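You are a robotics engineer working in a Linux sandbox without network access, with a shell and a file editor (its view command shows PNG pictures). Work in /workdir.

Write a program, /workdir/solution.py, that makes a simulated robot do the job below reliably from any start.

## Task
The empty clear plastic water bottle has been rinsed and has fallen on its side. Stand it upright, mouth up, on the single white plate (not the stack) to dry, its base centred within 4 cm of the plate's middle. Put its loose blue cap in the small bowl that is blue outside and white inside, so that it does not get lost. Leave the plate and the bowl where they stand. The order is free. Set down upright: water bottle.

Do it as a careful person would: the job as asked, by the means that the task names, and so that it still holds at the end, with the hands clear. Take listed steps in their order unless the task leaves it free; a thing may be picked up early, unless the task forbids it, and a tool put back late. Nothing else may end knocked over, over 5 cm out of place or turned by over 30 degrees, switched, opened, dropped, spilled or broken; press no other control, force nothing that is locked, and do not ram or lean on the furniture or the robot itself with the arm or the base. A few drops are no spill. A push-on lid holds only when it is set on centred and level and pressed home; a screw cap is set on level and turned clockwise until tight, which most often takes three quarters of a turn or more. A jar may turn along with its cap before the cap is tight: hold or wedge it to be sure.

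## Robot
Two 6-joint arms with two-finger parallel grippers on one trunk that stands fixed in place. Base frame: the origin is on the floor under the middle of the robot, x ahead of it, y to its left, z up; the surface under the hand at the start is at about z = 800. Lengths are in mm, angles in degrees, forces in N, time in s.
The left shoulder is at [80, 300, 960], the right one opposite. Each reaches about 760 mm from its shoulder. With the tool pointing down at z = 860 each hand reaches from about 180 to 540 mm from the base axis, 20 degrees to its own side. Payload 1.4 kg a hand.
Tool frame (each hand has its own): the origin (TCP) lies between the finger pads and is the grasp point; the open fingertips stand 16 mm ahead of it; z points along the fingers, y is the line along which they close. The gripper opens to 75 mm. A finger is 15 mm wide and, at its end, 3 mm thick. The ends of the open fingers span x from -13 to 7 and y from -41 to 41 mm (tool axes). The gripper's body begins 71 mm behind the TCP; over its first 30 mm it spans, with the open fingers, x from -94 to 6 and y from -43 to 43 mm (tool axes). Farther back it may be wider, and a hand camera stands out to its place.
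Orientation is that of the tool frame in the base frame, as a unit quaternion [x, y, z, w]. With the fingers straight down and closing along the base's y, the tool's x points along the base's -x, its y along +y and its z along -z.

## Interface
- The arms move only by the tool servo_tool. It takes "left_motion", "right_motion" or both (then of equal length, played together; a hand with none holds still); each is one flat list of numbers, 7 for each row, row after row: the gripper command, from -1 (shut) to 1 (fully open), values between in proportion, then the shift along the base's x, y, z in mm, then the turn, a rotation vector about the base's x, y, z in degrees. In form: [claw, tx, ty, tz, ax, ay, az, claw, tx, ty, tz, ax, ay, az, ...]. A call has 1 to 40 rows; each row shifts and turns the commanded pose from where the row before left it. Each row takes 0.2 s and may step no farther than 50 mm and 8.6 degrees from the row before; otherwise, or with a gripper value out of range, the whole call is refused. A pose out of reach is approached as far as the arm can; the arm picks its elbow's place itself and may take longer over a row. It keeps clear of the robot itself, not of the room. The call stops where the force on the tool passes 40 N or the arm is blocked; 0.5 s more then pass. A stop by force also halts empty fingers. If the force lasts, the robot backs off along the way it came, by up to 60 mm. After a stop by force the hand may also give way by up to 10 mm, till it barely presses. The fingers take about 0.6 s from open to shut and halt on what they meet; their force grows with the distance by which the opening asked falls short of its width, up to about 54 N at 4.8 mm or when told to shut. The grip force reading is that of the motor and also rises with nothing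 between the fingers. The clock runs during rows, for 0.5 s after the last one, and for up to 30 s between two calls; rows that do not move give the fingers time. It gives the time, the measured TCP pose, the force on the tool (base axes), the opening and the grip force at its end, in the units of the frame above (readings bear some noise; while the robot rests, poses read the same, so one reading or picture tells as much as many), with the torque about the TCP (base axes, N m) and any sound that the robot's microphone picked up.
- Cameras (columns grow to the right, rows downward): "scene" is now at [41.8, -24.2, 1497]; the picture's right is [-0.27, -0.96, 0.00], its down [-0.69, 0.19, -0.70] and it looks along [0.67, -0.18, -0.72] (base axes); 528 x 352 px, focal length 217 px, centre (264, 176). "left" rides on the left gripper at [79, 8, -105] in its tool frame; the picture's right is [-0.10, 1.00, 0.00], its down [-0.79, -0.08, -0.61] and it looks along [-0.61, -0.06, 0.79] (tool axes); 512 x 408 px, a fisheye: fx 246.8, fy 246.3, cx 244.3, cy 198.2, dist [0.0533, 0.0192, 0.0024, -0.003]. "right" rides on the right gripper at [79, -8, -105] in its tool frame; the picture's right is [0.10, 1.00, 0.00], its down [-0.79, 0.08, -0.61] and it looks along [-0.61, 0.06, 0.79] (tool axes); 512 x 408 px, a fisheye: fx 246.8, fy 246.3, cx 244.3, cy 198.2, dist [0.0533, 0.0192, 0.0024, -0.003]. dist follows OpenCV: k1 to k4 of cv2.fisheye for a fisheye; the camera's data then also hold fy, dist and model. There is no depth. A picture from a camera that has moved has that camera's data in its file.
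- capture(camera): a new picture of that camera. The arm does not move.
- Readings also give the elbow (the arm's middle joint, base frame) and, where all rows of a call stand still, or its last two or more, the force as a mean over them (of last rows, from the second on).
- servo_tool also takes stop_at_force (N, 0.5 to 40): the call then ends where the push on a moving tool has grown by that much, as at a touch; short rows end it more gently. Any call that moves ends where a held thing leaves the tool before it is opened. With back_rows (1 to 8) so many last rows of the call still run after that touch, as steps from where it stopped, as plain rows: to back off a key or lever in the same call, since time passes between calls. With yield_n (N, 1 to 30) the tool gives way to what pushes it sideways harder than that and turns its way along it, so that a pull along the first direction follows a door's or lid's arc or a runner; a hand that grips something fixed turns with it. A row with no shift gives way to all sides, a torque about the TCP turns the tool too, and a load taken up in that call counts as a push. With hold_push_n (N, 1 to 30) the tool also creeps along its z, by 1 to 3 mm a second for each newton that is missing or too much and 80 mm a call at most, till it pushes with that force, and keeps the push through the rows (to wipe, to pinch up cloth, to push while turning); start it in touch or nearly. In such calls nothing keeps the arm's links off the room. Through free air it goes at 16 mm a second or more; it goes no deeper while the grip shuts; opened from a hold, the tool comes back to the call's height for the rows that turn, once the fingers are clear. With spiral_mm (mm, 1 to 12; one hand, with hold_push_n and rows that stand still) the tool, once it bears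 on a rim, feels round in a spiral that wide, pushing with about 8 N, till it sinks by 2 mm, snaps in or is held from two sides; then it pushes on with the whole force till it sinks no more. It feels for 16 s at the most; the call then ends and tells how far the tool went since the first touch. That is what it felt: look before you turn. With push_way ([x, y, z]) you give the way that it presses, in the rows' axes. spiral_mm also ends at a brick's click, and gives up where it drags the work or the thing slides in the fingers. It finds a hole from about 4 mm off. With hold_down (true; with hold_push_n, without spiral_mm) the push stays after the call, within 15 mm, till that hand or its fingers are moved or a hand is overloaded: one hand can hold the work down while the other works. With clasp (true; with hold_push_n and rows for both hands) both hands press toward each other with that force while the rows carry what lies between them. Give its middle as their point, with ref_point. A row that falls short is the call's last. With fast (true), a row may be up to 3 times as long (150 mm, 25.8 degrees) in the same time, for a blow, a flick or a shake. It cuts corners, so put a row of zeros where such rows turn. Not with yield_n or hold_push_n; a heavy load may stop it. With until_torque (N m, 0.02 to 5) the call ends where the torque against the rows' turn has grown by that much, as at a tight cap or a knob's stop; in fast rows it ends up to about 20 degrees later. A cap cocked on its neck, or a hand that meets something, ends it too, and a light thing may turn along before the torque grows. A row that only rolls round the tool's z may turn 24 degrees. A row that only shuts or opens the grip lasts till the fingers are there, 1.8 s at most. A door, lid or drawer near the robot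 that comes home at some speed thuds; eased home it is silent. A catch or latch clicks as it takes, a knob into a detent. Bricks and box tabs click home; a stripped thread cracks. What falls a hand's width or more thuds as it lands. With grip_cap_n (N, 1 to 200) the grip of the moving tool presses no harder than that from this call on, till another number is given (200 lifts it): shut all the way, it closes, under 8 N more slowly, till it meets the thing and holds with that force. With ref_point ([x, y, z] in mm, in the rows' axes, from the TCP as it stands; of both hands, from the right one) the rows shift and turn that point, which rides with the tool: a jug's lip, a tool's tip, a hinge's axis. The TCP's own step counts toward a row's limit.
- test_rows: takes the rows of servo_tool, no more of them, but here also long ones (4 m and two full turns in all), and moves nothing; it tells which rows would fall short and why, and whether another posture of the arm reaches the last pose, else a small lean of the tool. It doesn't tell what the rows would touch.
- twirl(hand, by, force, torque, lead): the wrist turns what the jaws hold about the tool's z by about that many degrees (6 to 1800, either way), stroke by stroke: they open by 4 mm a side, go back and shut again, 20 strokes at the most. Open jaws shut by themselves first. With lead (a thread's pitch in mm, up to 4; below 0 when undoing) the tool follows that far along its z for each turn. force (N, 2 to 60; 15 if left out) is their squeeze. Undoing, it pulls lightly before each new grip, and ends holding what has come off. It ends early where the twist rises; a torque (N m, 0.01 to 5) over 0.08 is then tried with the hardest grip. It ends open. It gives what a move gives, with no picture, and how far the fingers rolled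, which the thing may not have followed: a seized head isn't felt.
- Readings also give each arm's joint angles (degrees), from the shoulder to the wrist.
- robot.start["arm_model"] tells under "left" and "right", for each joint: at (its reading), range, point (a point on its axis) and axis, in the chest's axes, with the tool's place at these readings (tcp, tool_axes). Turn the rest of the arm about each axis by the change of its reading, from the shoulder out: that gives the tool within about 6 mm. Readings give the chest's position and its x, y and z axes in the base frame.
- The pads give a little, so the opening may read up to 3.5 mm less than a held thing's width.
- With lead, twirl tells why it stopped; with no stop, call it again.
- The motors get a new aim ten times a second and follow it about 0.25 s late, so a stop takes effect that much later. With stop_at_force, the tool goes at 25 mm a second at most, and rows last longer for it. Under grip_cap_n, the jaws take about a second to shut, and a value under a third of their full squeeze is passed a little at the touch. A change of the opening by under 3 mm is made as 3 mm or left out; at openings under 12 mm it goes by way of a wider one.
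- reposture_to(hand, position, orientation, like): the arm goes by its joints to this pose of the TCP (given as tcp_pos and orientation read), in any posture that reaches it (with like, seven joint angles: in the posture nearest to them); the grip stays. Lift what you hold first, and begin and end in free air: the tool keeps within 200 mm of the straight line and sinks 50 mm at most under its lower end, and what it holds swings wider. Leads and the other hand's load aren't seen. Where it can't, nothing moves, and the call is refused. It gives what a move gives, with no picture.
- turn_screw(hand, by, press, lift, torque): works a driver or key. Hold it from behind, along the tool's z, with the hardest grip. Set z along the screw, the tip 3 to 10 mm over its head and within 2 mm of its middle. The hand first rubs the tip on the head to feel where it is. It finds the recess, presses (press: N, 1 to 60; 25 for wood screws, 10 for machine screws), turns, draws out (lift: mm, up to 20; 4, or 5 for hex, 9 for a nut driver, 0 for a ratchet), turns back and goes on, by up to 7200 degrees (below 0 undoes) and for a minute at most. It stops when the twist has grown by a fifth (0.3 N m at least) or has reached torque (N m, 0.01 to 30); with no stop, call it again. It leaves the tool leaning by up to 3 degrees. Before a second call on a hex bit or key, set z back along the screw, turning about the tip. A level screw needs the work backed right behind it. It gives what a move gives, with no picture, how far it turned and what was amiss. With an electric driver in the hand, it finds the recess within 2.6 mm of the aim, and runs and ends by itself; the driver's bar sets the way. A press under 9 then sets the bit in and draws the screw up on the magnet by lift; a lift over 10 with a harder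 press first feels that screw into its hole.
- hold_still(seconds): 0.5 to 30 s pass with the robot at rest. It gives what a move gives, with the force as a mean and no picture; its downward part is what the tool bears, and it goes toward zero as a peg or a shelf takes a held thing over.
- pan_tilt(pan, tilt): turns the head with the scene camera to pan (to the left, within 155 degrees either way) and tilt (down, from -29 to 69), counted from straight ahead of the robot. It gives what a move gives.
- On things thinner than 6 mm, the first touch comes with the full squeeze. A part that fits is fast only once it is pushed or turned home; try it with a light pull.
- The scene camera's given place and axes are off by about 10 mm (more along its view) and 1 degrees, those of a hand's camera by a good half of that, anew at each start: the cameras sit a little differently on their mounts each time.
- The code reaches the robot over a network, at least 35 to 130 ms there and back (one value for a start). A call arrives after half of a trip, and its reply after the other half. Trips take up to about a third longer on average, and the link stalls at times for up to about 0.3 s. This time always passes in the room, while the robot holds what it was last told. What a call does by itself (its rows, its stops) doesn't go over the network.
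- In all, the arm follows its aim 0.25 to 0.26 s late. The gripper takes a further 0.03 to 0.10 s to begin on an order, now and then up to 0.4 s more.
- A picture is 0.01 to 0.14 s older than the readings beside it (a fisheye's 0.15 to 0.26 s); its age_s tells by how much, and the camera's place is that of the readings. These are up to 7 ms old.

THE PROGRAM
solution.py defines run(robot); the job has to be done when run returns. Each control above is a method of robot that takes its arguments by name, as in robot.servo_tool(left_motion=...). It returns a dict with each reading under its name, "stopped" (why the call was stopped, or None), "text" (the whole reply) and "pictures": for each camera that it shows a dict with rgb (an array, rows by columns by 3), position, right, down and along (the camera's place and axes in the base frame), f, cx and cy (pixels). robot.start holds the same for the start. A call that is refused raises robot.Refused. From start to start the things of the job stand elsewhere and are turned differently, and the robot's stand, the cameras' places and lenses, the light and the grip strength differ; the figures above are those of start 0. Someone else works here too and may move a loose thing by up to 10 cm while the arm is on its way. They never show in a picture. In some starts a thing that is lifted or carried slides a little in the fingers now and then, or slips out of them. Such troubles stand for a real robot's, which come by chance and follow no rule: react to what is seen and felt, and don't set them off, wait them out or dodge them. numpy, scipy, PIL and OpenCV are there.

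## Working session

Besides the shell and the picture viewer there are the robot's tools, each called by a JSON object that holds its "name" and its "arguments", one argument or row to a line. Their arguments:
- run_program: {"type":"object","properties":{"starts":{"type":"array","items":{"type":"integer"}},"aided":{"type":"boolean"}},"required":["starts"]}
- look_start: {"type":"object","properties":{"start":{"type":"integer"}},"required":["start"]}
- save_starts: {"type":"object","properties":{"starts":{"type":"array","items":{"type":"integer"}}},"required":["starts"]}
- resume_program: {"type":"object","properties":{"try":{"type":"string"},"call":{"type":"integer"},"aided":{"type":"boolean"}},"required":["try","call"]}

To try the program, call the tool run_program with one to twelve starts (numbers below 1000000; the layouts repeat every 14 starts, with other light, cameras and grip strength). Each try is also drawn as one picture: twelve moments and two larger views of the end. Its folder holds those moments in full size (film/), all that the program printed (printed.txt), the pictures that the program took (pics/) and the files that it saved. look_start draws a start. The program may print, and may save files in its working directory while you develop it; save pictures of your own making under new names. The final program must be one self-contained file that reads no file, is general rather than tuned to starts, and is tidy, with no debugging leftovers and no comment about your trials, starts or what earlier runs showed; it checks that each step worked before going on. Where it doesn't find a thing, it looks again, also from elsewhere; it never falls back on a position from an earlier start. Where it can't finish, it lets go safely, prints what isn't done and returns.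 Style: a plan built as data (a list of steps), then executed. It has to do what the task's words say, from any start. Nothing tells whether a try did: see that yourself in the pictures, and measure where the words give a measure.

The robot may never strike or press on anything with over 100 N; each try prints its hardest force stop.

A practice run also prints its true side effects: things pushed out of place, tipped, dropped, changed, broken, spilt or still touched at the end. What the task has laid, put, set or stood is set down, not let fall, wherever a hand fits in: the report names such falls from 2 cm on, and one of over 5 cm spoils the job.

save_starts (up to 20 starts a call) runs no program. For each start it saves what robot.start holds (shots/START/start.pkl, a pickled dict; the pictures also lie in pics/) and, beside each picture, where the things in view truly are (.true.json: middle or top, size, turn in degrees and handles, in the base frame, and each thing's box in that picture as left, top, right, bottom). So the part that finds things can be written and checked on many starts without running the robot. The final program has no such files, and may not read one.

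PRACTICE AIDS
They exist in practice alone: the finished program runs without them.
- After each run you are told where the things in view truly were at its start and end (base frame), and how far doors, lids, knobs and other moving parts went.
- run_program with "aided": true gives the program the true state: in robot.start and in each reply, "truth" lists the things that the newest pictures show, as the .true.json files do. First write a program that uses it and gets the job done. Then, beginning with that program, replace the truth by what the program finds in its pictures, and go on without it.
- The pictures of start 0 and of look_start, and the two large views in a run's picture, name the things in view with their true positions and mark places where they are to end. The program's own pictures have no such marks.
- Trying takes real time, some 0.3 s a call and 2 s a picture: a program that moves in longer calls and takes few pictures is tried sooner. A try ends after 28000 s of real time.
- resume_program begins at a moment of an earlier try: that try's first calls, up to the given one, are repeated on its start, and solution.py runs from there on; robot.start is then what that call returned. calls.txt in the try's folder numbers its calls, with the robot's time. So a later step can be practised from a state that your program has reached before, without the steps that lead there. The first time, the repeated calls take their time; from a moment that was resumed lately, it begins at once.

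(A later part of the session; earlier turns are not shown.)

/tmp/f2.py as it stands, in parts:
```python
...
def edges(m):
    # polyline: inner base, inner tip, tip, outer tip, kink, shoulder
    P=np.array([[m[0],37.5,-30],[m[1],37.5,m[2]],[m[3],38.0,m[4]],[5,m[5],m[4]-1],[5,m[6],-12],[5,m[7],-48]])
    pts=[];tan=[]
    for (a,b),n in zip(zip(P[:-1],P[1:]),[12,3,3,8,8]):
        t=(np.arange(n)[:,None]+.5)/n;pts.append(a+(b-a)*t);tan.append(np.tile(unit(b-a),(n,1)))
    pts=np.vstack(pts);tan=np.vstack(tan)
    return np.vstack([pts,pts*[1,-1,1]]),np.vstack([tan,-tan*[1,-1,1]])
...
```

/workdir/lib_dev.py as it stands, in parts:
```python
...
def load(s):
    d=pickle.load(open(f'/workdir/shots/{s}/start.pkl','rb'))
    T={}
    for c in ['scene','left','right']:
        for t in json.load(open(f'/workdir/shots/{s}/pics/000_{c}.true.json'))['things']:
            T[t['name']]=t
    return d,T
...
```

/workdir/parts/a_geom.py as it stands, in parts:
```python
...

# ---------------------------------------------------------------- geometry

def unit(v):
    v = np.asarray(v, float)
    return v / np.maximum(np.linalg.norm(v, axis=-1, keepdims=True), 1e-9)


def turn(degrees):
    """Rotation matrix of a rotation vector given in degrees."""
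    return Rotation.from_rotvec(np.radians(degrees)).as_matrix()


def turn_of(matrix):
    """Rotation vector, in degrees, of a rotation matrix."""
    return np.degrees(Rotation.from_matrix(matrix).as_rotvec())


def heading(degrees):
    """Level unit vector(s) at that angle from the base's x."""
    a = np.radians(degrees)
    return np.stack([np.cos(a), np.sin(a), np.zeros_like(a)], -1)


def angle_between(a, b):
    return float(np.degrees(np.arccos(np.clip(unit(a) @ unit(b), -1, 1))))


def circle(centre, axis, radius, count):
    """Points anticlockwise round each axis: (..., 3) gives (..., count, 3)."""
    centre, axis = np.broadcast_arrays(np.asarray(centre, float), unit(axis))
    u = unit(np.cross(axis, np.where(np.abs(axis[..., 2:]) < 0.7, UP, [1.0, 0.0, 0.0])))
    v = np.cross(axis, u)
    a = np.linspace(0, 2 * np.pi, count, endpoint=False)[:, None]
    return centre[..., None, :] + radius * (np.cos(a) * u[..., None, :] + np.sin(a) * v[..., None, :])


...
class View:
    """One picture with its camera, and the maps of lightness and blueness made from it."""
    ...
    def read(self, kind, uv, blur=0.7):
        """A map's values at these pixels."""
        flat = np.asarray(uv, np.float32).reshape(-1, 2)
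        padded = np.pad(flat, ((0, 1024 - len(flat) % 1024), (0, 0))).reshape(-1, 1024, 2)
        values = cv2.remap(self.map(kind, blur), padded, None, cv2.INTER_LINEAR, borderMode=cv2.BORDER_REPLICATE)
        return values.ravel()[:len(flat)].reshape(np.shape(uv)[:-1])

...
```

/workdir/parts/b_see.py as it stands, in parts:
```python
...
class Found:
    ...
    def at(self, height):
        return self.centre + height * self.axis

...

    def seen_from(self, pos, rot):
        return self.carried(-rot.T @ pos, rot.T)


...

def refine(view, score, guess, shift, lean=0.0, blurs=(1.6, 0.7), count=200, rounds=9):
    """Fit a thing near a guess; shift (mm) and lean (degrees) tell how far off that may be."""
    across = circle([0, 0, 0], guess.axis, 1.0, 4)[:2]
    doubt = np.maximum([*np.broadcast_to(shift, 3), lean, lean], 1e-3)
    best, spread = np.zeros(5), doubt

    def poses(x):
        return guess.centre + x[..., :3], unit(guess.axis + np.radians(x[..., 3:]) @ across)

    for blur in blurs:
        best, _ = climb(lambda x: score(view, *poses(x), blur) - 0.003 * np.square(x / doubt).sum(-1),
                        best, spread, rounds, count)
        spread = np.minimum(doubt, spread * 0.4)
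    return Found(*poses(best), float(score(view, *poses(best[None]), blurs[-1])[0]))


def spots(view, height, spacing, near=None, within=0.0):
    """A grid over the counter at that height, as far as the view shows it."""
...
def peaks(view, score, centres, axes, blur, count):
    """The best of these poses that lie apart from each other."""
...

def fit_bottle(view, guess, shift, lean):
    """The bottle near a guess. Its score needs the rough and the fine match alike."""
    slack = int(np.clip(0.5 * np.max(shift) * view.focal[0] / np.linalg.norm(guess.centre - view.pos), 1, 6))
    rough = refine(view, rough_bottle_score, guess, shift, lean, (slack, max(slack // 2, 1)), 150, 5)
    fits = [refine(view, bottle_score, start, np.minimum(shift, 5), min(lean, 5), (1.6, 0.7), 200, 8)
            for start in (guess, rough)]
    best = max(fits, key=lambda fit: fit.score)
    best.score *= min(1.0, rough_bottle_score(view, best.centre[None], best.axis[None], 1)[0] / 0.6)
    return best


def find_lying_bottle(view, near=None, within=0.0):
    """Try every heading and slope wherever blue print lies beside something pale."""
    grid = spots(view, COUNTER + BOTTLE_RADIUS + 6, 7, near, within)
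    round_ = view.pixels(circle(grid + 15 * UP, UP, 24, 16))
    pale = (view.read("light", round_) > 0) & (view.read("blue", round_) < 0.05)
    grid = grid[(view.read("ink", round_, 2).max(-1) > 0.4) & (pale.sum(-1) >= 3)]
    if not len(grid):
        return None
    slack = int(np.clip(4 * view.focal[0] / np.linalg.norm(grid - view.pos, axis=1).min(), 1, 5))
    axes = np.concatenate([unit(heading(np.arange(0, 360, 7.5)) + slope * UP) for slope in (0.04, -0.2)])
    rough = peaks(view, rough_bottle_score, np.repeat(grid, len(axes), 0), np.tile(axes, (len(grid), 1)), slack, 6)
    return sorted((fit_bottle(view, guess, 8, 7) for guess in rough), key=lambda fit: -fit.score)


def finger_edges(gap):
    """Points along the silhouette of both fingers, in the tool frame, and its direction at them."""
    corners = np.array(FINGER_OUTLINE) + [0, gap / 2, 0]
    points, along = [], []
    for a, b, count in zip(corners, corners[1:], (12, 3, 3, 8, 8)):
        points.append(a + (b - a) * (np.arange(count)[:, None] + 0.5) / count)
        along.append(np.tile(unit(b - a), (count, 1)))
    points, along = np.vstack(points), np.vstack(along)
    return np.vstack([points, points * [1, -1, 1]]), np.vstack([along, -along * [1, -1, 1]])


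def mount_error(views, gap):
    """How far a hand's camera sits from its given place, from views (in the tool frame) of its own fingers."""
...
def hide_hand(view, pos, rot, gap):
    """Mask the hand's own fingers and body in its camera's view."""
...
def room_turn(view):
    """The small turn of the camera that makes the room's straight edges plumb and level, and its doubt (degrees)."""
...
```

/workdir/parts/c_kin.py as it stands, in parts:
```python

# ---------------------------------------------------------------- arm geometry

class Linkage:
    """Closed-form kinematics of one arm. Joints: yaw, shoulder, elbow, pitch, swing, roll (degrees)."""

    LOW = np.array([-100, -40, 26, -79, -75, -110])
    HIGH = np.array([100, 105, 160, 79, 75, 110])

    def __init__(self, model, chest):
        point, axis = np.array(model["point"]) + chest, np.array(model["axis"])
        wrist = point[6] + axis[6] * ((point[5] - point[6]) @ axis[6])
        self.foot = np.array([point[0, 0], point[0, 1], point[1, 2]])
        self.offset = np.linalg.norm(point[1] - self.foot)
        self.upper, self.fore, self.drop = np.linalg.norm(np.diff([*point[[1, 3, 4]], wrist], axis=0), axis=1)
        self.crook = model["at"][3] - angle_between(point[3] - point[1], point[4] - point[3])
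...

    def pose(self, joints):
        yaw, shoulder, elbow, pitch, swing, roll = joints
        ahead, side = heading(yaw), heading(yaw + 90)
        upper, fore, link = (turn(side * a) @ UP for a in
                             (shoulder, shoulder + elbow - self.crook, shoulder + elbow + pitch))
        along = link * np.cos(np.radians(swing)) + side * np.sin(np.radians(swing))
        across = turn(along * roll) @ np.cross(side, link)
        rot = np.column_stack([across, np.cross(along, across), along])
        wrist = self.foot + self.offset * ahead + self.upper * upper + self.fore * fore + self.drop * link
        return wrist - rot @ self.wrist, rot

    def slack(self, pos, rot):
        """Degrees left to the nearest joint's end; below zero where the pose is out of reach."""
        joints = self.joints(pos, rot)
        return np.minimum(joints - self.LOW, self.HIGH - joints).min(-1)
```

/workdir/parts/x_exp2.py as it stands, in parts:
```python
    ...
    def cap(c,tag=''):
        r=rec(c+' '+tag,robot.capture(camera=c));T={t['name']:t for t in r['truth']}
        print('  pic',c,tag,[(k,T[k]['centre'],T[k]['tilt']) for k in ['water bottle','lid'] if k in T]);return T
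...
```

```bash
cd /workdir; cat > parts/a0_const.py <<'E'
"""Stand the fallen water bottle on the single plate and put its cap in the blue bowl.

The head camera tells roughly where things are; the hand cameras measure them, and check each result.
Lengths are in mm and angles in degrees, in the base frame unless a tool frame is named.
"""
from collections import namedtuple

import cv2
import numpy as np
from scipy.spatial.transform import Rotation

UP = np.array([0.0, 0.0, 1.0])
COUNTER = 800.0
WORK_AREA = ((290, 720), (-620, 430))

# The things. A dish's profile is its height over the counter by the distance from its middle.
PLATE_RADIUS, PLATE_RIM, PLATE_FLOOR = 99.3, 19.0, 6.0
BOWL_RADIUS, BOWL_RIM, BOWL_FLOOR = 59.2, 57.0, 7.5
PLATE_PROFILE = ((55, PLATE_RADIUS), (PLATE_FLOOR, PLATE_RIM))
BOWL_PROFILE = ((24, 42, BOWL_RADIUS), (BOWL_FLOOR, 25, BOWL_RIM))
CAP_RADIUS, CAP_HEIGHT = 15.2, 12.2
BOTTLE_RADIUS, NECK_RADIUS = 32.7, 15.4
# Heights along the bottle, from the middle of its label.
BASE, LABEL_BAND, LABEL_LINE, GRIP_HEIGHT, NECK_RING, MOUTH = -85.5, -22.5, 24.6, 24.0, 111.5, 127.5

# The hand, in its tool frame; y counts from a finger's inner face.
FINGER_OUTLINE = ((-38, 0, -30), (-6.6, 0, 15.2), (3.8, 0.5, 16.6), (5, 2.5, 15.6), (5, 7.8, -12), (5, 23, -48))
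FINGER_HULL = (*FINGER_OUTLINE, (-7, 3, 15), (5, 5, 2), (-22, 4, -8), (5, 15, -30), (-52, 4, -48), (5, 25, -70))
HAND_BOXES = (((-94, -45, 6), (-45, 0, 45), (-71, -110, -150)),
              ((55, 100), (-25, 25), (-90, -135)),
              ((-90, 0), (-45, 45), (-195, -240)))
OPEN, CAP_OPENING, CAP_RELEASE = 75.0, 54.0, 39.0
CAP_GAPS, BOTTLE_GAPS = (26, 35), (54, 68)
CAP_SQUEEZE, BOTTLE_SQUEEZE = 12.0, 8.0
E
python - <<'E'
import re
p='/workdir/parts/a_geom.py';s=open(p).read()
s=s[s.index('\n\n# ------'):]
s=s.replace('''def circle(''','''def level_gap(a, b):
    """Distance between two points as seen from above."""
    return float(np.linalg.norm((a - b)[:2]))


def swing_onto(a, b):
    """The smallest rotation that turns the direction a onto b."""
    return turn(unit(np.cross(a, b)) * angle_between(a, b))


def pointing(yaw, lean):
    """Orientation of a tool that points down, leaning towards the heading yaw."""
    return turn(UP * yaw) @ turn([0, -lean, 0]) @ np.diag([-1.0, 1.0, -1.0])


def circle(''')
open(p,'w').write(s)
p='/workdir/parts/c_kin.py';s=open(p).read()
a=s.index('    def pose(self, joints)');b=s.index('    def slack')
s=s[:a]+'''    def pose(self, joints):
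        ahead, side = heading(joints[..., 0]), heading(joints[..., 0] + 90)
        _, shoulder, elbow, pitch, swing, roll = np.radians(np.moveaxis(joints, -1, 0))[..., None]
        upper, fore, link = (np.sin(a) * ahead + np.cos(a) * UP for a in
                             (shoulder, shoulder + elbow - np.radians(self.crook), shoulder + elbow + pitch))
        along, level = link * np.cos(swing) + side * np.sin(swing), np.cross(side, link)
        across = level * np.cos(roll) + np.cross(along, level) * np.sin(roll)
        rot = np.stack([across, np.cross(along, across), along], -1)
        wrist = self.foot + self.offset * ahead + self.upper * upper + self.fore * fore + self.drop * link
        return wrist - rot @ self.wrist, rot

'''+s[b:]
s=s.replace('-79, -75, -110','-79, -79, -110').replace('79, 75, 110','79, 79, 110').replace('arm geometry','the arms')
open(p,'w').write(s)
p='/workdir/parts/b_see.py';s=open(p).read()
a=s.index('def fit_bottle');
s=s[:a]+'''def find_round(view, score, height, near=None, within=0.0):
    """The likeliest places of a dish or the cap at about that height, best first."""
    grid = spots(view, height, 5, near, within)
    if not len(grid):
        return []
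    close = view.dist is not None
    rough = peaks(view, score, grid, np.tile(UP, (len(grid), 1)), 3.0 if close else 1.0, 4)
    fits = [refine(view, score, guess, 8, 1) if close else refine(view, score, guess, [4, 4, 3], 0, (0.7,), 80, 5)
            for guess in rough]
    return sorted(fits, key=lambda fit: -fit.score)


'''+s[a:]
s=s.replace('def refine(view, score, guess, shift, lean=0.0, blurs=(1.6, 0.7), count=200, rounds=9)','def refine(view, score, guess, shift, lean=0.0, blurs=(3.0, 1.6, 0.7), count=200, rounds=8)')
s=s.replace('''def find_lying_bottle(view, near=None, within=0.0):
    """Try every heading and slope wherever blue print lies beside something pale."""''','''def find_lying_bottle(view, near=None, within=0.0):
    """Try every heading and slope wherever blue print lies beside something pale; best first."""''').replace('''    if not len(grid):
        return None
    slack''','''    if not len(grid):
        return []
    slack''')
s=s.replace('''def finger_edges''','''def find_standing_bottle(view, near=None, within=0.0):
    """The likeliest places of an upright bottle, best first."""
    grid = spots(view, COUNTER + PLATE_FLOOR - BASE, 5, near, within)
    if not len(grid):
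        return []
    slack = int(np.clip(4 * view.focal[0] / np.linalg.norm(grid - view.pos, axis=1).min(), 1, 5))
    rough = peaks(view, rough_bottle_score, grid, np.tile(UP, (len(grid), 1)), slack, 3)
    return sorted((fit_bottle(view, guess, 8, 3) for guess in rough), key=lambda fit: -fit.score)


def finger_edges''')
s=s.replace('''    def seen_from''','''    def hull(self):
        """Points round the bottle, if this is it."""
        return np.vstack([circle(self.at(height), self.axis, radius, 10) for height, radius in
                          ((BASE, BOTTLE_RADIUS), (BASE / 2, BOTTLE_RADIUS), (0, BOTTLE_RADIUS),
                           (50, BOTTLE_RADIUS), (MOUTH, NECK_RADIUS))])

    def seen_from''')
open(p,'w').write(s)
E
cat > parts/d_arm.py <<'E'


class Setback(Exception):
    """A step did not work, or things are not as they were seen."""


def hand_points(gap):
    """Points on the outside of a hand, in its tool frame."""
    finger = np.array(FINGER_HULL) + [0, gap / 2, 0]
    boxes = [np.stack(np.meshgrid(*box), -1).reshape(-1, 3) for box in HAND_BOXES]
    return np.vstack([finger, finger * [1, -1, 1], *boxes])


def placed(points, pos, rot):
    """Tool-frame points at many poses: (..., count, 3)."""
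    return pos[..., None, :] + points @ np.swapaxes(rot, -1, -2)


class Room:
    """Where the things are believed to be, and how much room that leaves."""

    def __init__(self):
        self.plate = self.bowl = self.cap = self.bottle = None

    def clearance(self, points, floor=COUNTER, mind_bottle=True):
        """The least distance of each set of points from the floor, the dishes and the bottle."""
        gaps = [points[..., 2] - floor]
        for dish, profile in ((self.plate, PLATE_PROFILE), (self.bowl, BOWL_PROFILE)):
            if dish:
                out = np.linalg.norm((points - dish.centre)[..., :2], axis=-1)
                beside, above = out - profile[0][-1], points[..., 2] - COUNTER - np.interp(out, *profile)
                gaps.append(np.maximum(beside, above))
        if self.bottle and mind_bottle:
            height = np.clip((points - self.bottle.centre) @ self.bottle.axis, BASE + 15, MOUTH - 25)
            gaps.append(np.linalg.norm(points - self.bottle.at(height[..., None]), axis=-1) - BOTTLE_RADIUS)
        return np.min(gaps, 0).min(-1)


class Arm:
    """One arm with its hand and camera. Poses given to it are true ones: it allows for its skew and its play."""

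    PLAY = np.array([0.35, 1.0, 0.65, 0.6, 0.55, 0.4])
    SHARES = np.linspace(0, 1, 241)[:, None]

    def __init__(self, robot, name, room):
        self.robot, self.name, self.room, self.readings = robot, name, room, robot.start
        self.linkage = Linkage(robot.start["arm_model"][name], np.array(robot.start["chest position"]))
        self.aim, self.way = self.linkage.joints(*self.reading()), np.zeros(6)
        self.skew, self.claw, self.load = np.eye(3), 1.0, None
        view, (pos, rot) = View(robot.start["pictures"][name]), self.reading()
        view.pos, view.axes = rot.T @ (view.pos - pos), rot.T @ view.axes
        self.mount = mount_error([view], self.gap())[0]

    def reading(self):
        return (np.array(self.readings[f"{self.name}_tcp_pos"]),
                Rotation.from_quat(self.readings[f"{self.name}_orientation"]).as_matrix())

    def gap(self):
        return self.readings[f"{self.name}_finger_gap"]

    def pose(self):
        pos, rot = self.reading()
        return pos, rot @ self.skew

    def joints(self, pos, rot):
        return self.linkage.joints(pos, rot @ self.skew.T)

    def slack(self, pos, rot):
        return self.linkage.slack(pos, rot @ self.skew.T)

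    def bearing(self, point):
        """Heading from the shoulder to a point."""
        x, y, _ = point - self.linkage.foot
        return np.degrees(np.arctan2(y, x))

    def points(self):
        """The hand and the bottle that it may hold, in the tool frame."""
        return np.vstack([hand_points(self.gap()), *([self.load.hull()] if self.load else [])])

    def facing(self, point, rot, distance):
        """The pose that points at a point from that distance, leaning outwards from rot as far as reach demands."""
        rots = turn(np.arange(0, 50, 1.5)[:, None] * heading(self.bearing(point) - 90)) @ rot
        positions = point - distance * rots[..., 2]
        best = np.argmax(np.minimum(self.slack(positions, rots), 2))
        return positions[best], rots[best]

    def look(self):
        """A view from the hand's camera, set true by the fingers and by the room's edges."""
        view, (pos, rot) = View(self.robot.capture(camera=self.name)["pictures"][self.name]), self.reading()
        seat, axes = rot.T @ (view.pos - pos) + self.mount, rot.T @ view.axes
        true = rot @ self.skew
        view.pos, view.axes = pos + true @ seat, true @ axes
        hide_hand(view, pos, true, self.gap())
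        true = turn(room_turn(view)[0]) @ true
        view.pos, view.axes, self.skew = pos + true @ seat, true @ axes, rot.T @ true
        return view

    def play(self, rows, **options):
        """Run rows of shifts and turns with the present grip."""
        for first in range(0, len(rows), 40):
            motion = [float(value) for row in rows[first:first + 40] for value in (self.claw, *row)]
            self.readings = self.robot.servo_tool(**{f"{self.name}_motion": motion}, **options)
            if self.readings["stopped"]:
                self.aim = self.linkage.joints(*self.reading())
                raise Setback(f"the {self.name} arm stopped: {self.readings['stopped']}")

    def grip(self, gap, squeeze=200.0):
        self.claw = gap / (OPEN / 2) - 1
        self.play([np.zeros(6)] * (5 if gap == 0 else 2), grip_cap_n=squeeze)

    def send(self, aims):
        """Command these joint angles one after the other, and come to rest."""
        aims = np.vstack([self.aim, aims])
        positions, rots = self.linkage.pose(aims)
        rows = []
        for step in np.hstack([np.diff(positions, axis=0), turn_of(rots[1:] @ np.swapaxes(rots[:-1], 1, 2))]):
            parts = int(max(np.linalg.norm(step[:3]) / 48, np.linalg.norm(step[3:]) / 8.4)) + 1
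            rows += [step / parts] * parts
        for step in np.diff(aims, axis=0):
            self.way = np.clip(self.way + 2 * step / self.PLAY, -1, 1)
        self.aim = aims[-1]
        self.play(rows + [np.zeros(6)])

    def follow(self, positions, rots, pace, keep_sag):
        """Run along a dense path at about pace mm a row, leading each joint by its play."""
        spin = np.linalg.norm(turn_of(rots[1:] @ np.swapaxes(rots[:-1], 1, 2)), axis=1)
        effort = np.cumsum(np.maximum(np.linalg.norm(np.diff(positions, axis=0), axis=1), 5.5 * spin))
        time = np.linspace(0, 1, int(1.4 * effort[-1] / pace) + 3)[1:]
        picks = np.minimum(np.searchsorted(effort, (3 - 2 * time) * time ** 2 * effort[-1]) + 1, len(effort))
        now, wanted = self.linkage.joints(*self.reading()), self.joints(positions[picks], rots[picks])
        sag, way, aims = self.aim - now - self.way * self.PLAY / 2, self.way, []
        for before, joints, share in zip([now, *wanted], wanted, time):
            way = np.clip(way + (joints - before) / 0.1, -1, 1)
            aims.append(joints + way * self.PLAY / 2 + sag * (1 if keep_sag else 1 - share))
        self.send(aims)

    def line(self, pos, rot):
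        start, start_rot = self.pose()
        return start + self.SHARES * (pos - start), turn(self.SHARES * turn_of(rot @ start_rot.T)) @ start_rot

    def slide(self, pos, rot, pace=15, within=2.0):
        """Go straight to a pose nearby, and correct until the readings agree."""
        for _ in range(3):
            self.follow(*self.line(pos, rot), pace, keep_sag=True)
            miss = np.linalg.norm(self.pose()[0] - pos)
            if miss < within:
                break
        if miss > 15:
            raise Setback(f"the {self.name} hand is held up")

    def travel(self, pos, rot):
        """Go to a pose along the lowest path that is within reach and keeps clear of things."""
        first, last = self.joints(*self.pose()), self.joints(pos, rot)
        swept, swept_rots = self.linkage.pose(first + self.SHARES * (last - first))
        arch = np.sin(np.pi * self.SHARES).clip(0) ** 0.7 * UP
        paths = [(positions + rise * arch, rots) for rise in (0, 20, 40, 65, 90, 130, 180)
                 for positions, rots in (self.line(pos, rot), (swept, swept_rots @ self.skew))]

        def shortfall(path):
            positions, rots = path[0][::6], path[1][::6]
            slack = self.slack(positions, rots)
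            room = self.room.clearance(placed(self.points(), positions, rots), COUNTER + 30)
            return max(min(slack[0], slack[-1], 0) - slack.min() - 2, min(room[0], room[-1], 25) - room.min() - 3, 0)

        path = min(paths, key=shortfall)
        if shortfall(path) > 15 or self.slack(pos, rot) < -5:
            raise Setback(f"the {self.name} arm has no clear way")
        self.follow(*path, 28 if self.claw == -1 else 42, keep_sag=False)

    def touch_down(self, depth):
        """Sink in small steps until the hand lags behind them, then take the push off again."""
        pos, rot = self.linkage.pose(self.aim)
        free, lags = self.aim, 0
        for down in np.arange(4, depth, 4):
            height = self.pose()[0][2]
            self.send([self.linkage.joints(pos - down * UP, rot)])
            free, lags = (free, lags + 1) if height - self.pose()[0][2] < 2 else (self.aim, 0)
            if lags == 2:
                self.send([free])
                return
        raise Setback(f"the {self.name} hand felt nothing under it")

    def back_off(self, distance):
        """Draw the hand back along its fingers."""
        pos, rot = self.pose()
        self.slide(*self.facing(pos, rot, distance), within=10)

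    def park(self):
        side = 1 if self.name == "left" else -1
        pos, rot = np.array([330.0, 435.0 * side, 1000.0]), pointing(22 * side, 15)
        if np.linalg.norm(self.pose()[0] - pos) > 30:
            self.travel(pos, rot)
E
cat > parts/e_job.py <<'E'


# ---------------------------------------------------------------- grasps

Grasp = namedtuple("Grasp", "inward slant flip")


def bottle_grasp_pose(bottle, grasp):
    """The tool comes in across the bottle, slanted towards its base; flip -1 puts the camera on the mouth's side."""
    inward = unit(grasp.inward - (grasp.inward @ bottle.axis)[..., None] * bottle.axis)
    cos, sin = np.cos(np.radians(grasp.slant)), np.sin(np.radians(grasp.slant))
    z, x = cos * inward - sin * bottle.axis, -grasp.flip * (cos * bottle.axis + sin * inward)
    return bottle.at(GRIP_HEIGHT) - 5 * z, np.stack([x, np.cross(z, x), z], -1)


def standing_pose(held, base, yaw):
    """The tool's pose that stands the held bottle (tool frame) on the point base, the fingers pointing along yaw."""
    rot = swing_onto(held.axis, UP)
    rot = turn((np.asarray(yaw)[..., None] - np.degrees(np.arctan2(rot[1, 2], rot[0, 2]))) * UP) @ rot
    return base - rot @ held.at(BASE), rot


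def best_standing_yaw(arm, held, base):
    """The heading from which the arm can stand the bottle there and withdraw, and the slack that this leaves."""
    yaws = arm.bearing(base) + np.arange(-180, 180, 5)
    pos, rot = standing_pose(held, base, yaws)
    slack = np.min([arm.slack(pos + shift, rot) for shift in (0, 55 * UP, -70 * rot[..., 2])], 0)
    room = arm.room.clearance(placed(hand_points(OPEN), pos, rot), mind_bottle=False)
    slack = np.minimum(slack, room - 2).clip(max=8)
    best = np.argmax(slack - 0.03 * np.abs(arm.joints(pos, rot)[:, 4]))
    return yaws[best], slack[best]


def plan_bottle_grasp(arms, room):
    """The arm and the grasp that leave most room, from which the bottle can also be stood on the plate."""
    bottle, options = room.bottle, []
    sunk = np.clip(bottle.hull()[:, 2].min() - COUNTER, -12, 12) * UP
    inwards = circle([0, 0, 0], bottle.axis, 1.0, 90)
    for arm in arms:
        for slant, flip, handicap in ((12, 1, 0), (20, 1, 2), (20, -1, 8)):
            pos, rot = bottle_grasp_pose(bottle, Grasp(inwards, slant, flip))
            standing = best_standing_yaw(arm, bottle.seen_from(pos[0], rot[0]), room.plate_floor())[1]
            slack = np.minimum(arm.slack(pos, rot), arm.slack(pos - 45 * rot[..., 2], rot)).clip(max=standing)
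            clear = room.clearance(placed(hand_points(OPEN), pos - sunk, rot), mind_bottle=False).clip(max=10)
            merit = 2 * np.minimum(slack, clear) + slack + clear - 6 * inwards[:, 2] - handicap
            best = np.argmax(merit)
            options.append((merit[best], min(slack[best], clear[best]), arm, Grasp(inwards[best], slant, flip)))
    _, margin, arm, grasp = max(options, key=lambda option: option[0])
    if margin < -4:
        raise Setback("no grasp reaches the bottle")
    return arm, grasp


def cap_grasp_pose(cap, rot, above):
    """The cap between the ends of the fingers, which stay that far above what it lies on."""
    height = above - CAP_HEIGHT / 2 - (np.array(FINGER_OUTLINE) @ np.swapaxes(rot, -1, -2))[..., 2].min(-1)
    ahead = (2.5 * rot[..., 2, 0] - height) / rot[..., 2, 2]
    return cap.centre + 2.5 * rot[..., 0] - ahead[..., None] * rot[..., 2], rot


def plan_cap_pose(arms, room, cap, gap):
    """The arm and the orientation that leave most room round a cap at that place."""
    options = []
    angles = [(yaw, lean) for yaw in range(-90, 91, 10) for lean in (15, 22, 30, 38)]
    for arm in arms:
        pos, rot = cap_grasp_pose(cap, np.array([pointing(arm.bearing(cap.centre) + a, b) for a, b in angles]), 2)
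        slack = np.min([arm.slack(pos, rot), arm.slack(pos + 60 * UP, rot),
                        arm.slack(*arm.facing(room.bowl.at(-30), pointing(arm.bearing(room.bowl.centre), 15), 0))
                        * np.ones(len(pos)) + 5], 0).clip(max=6)
        clear = room.clearance(placed(hand_points(gap), pos, rot), floor=0).clip(max=20)
        merit = 3 * slack + clear - np.abs(angles) @ [0.03, 0.15]
        options.append((merit.max(), slack[np.argmax(merit)], arm, rot[np.argmax(merit)]))
    _, slack, arm, rot = max(options, key=lambda option: option[0])
    if slack < -4:
        raise Setback("no grasp reaches the cap")
    return arm, rot
E
```

```text
(no output)
```

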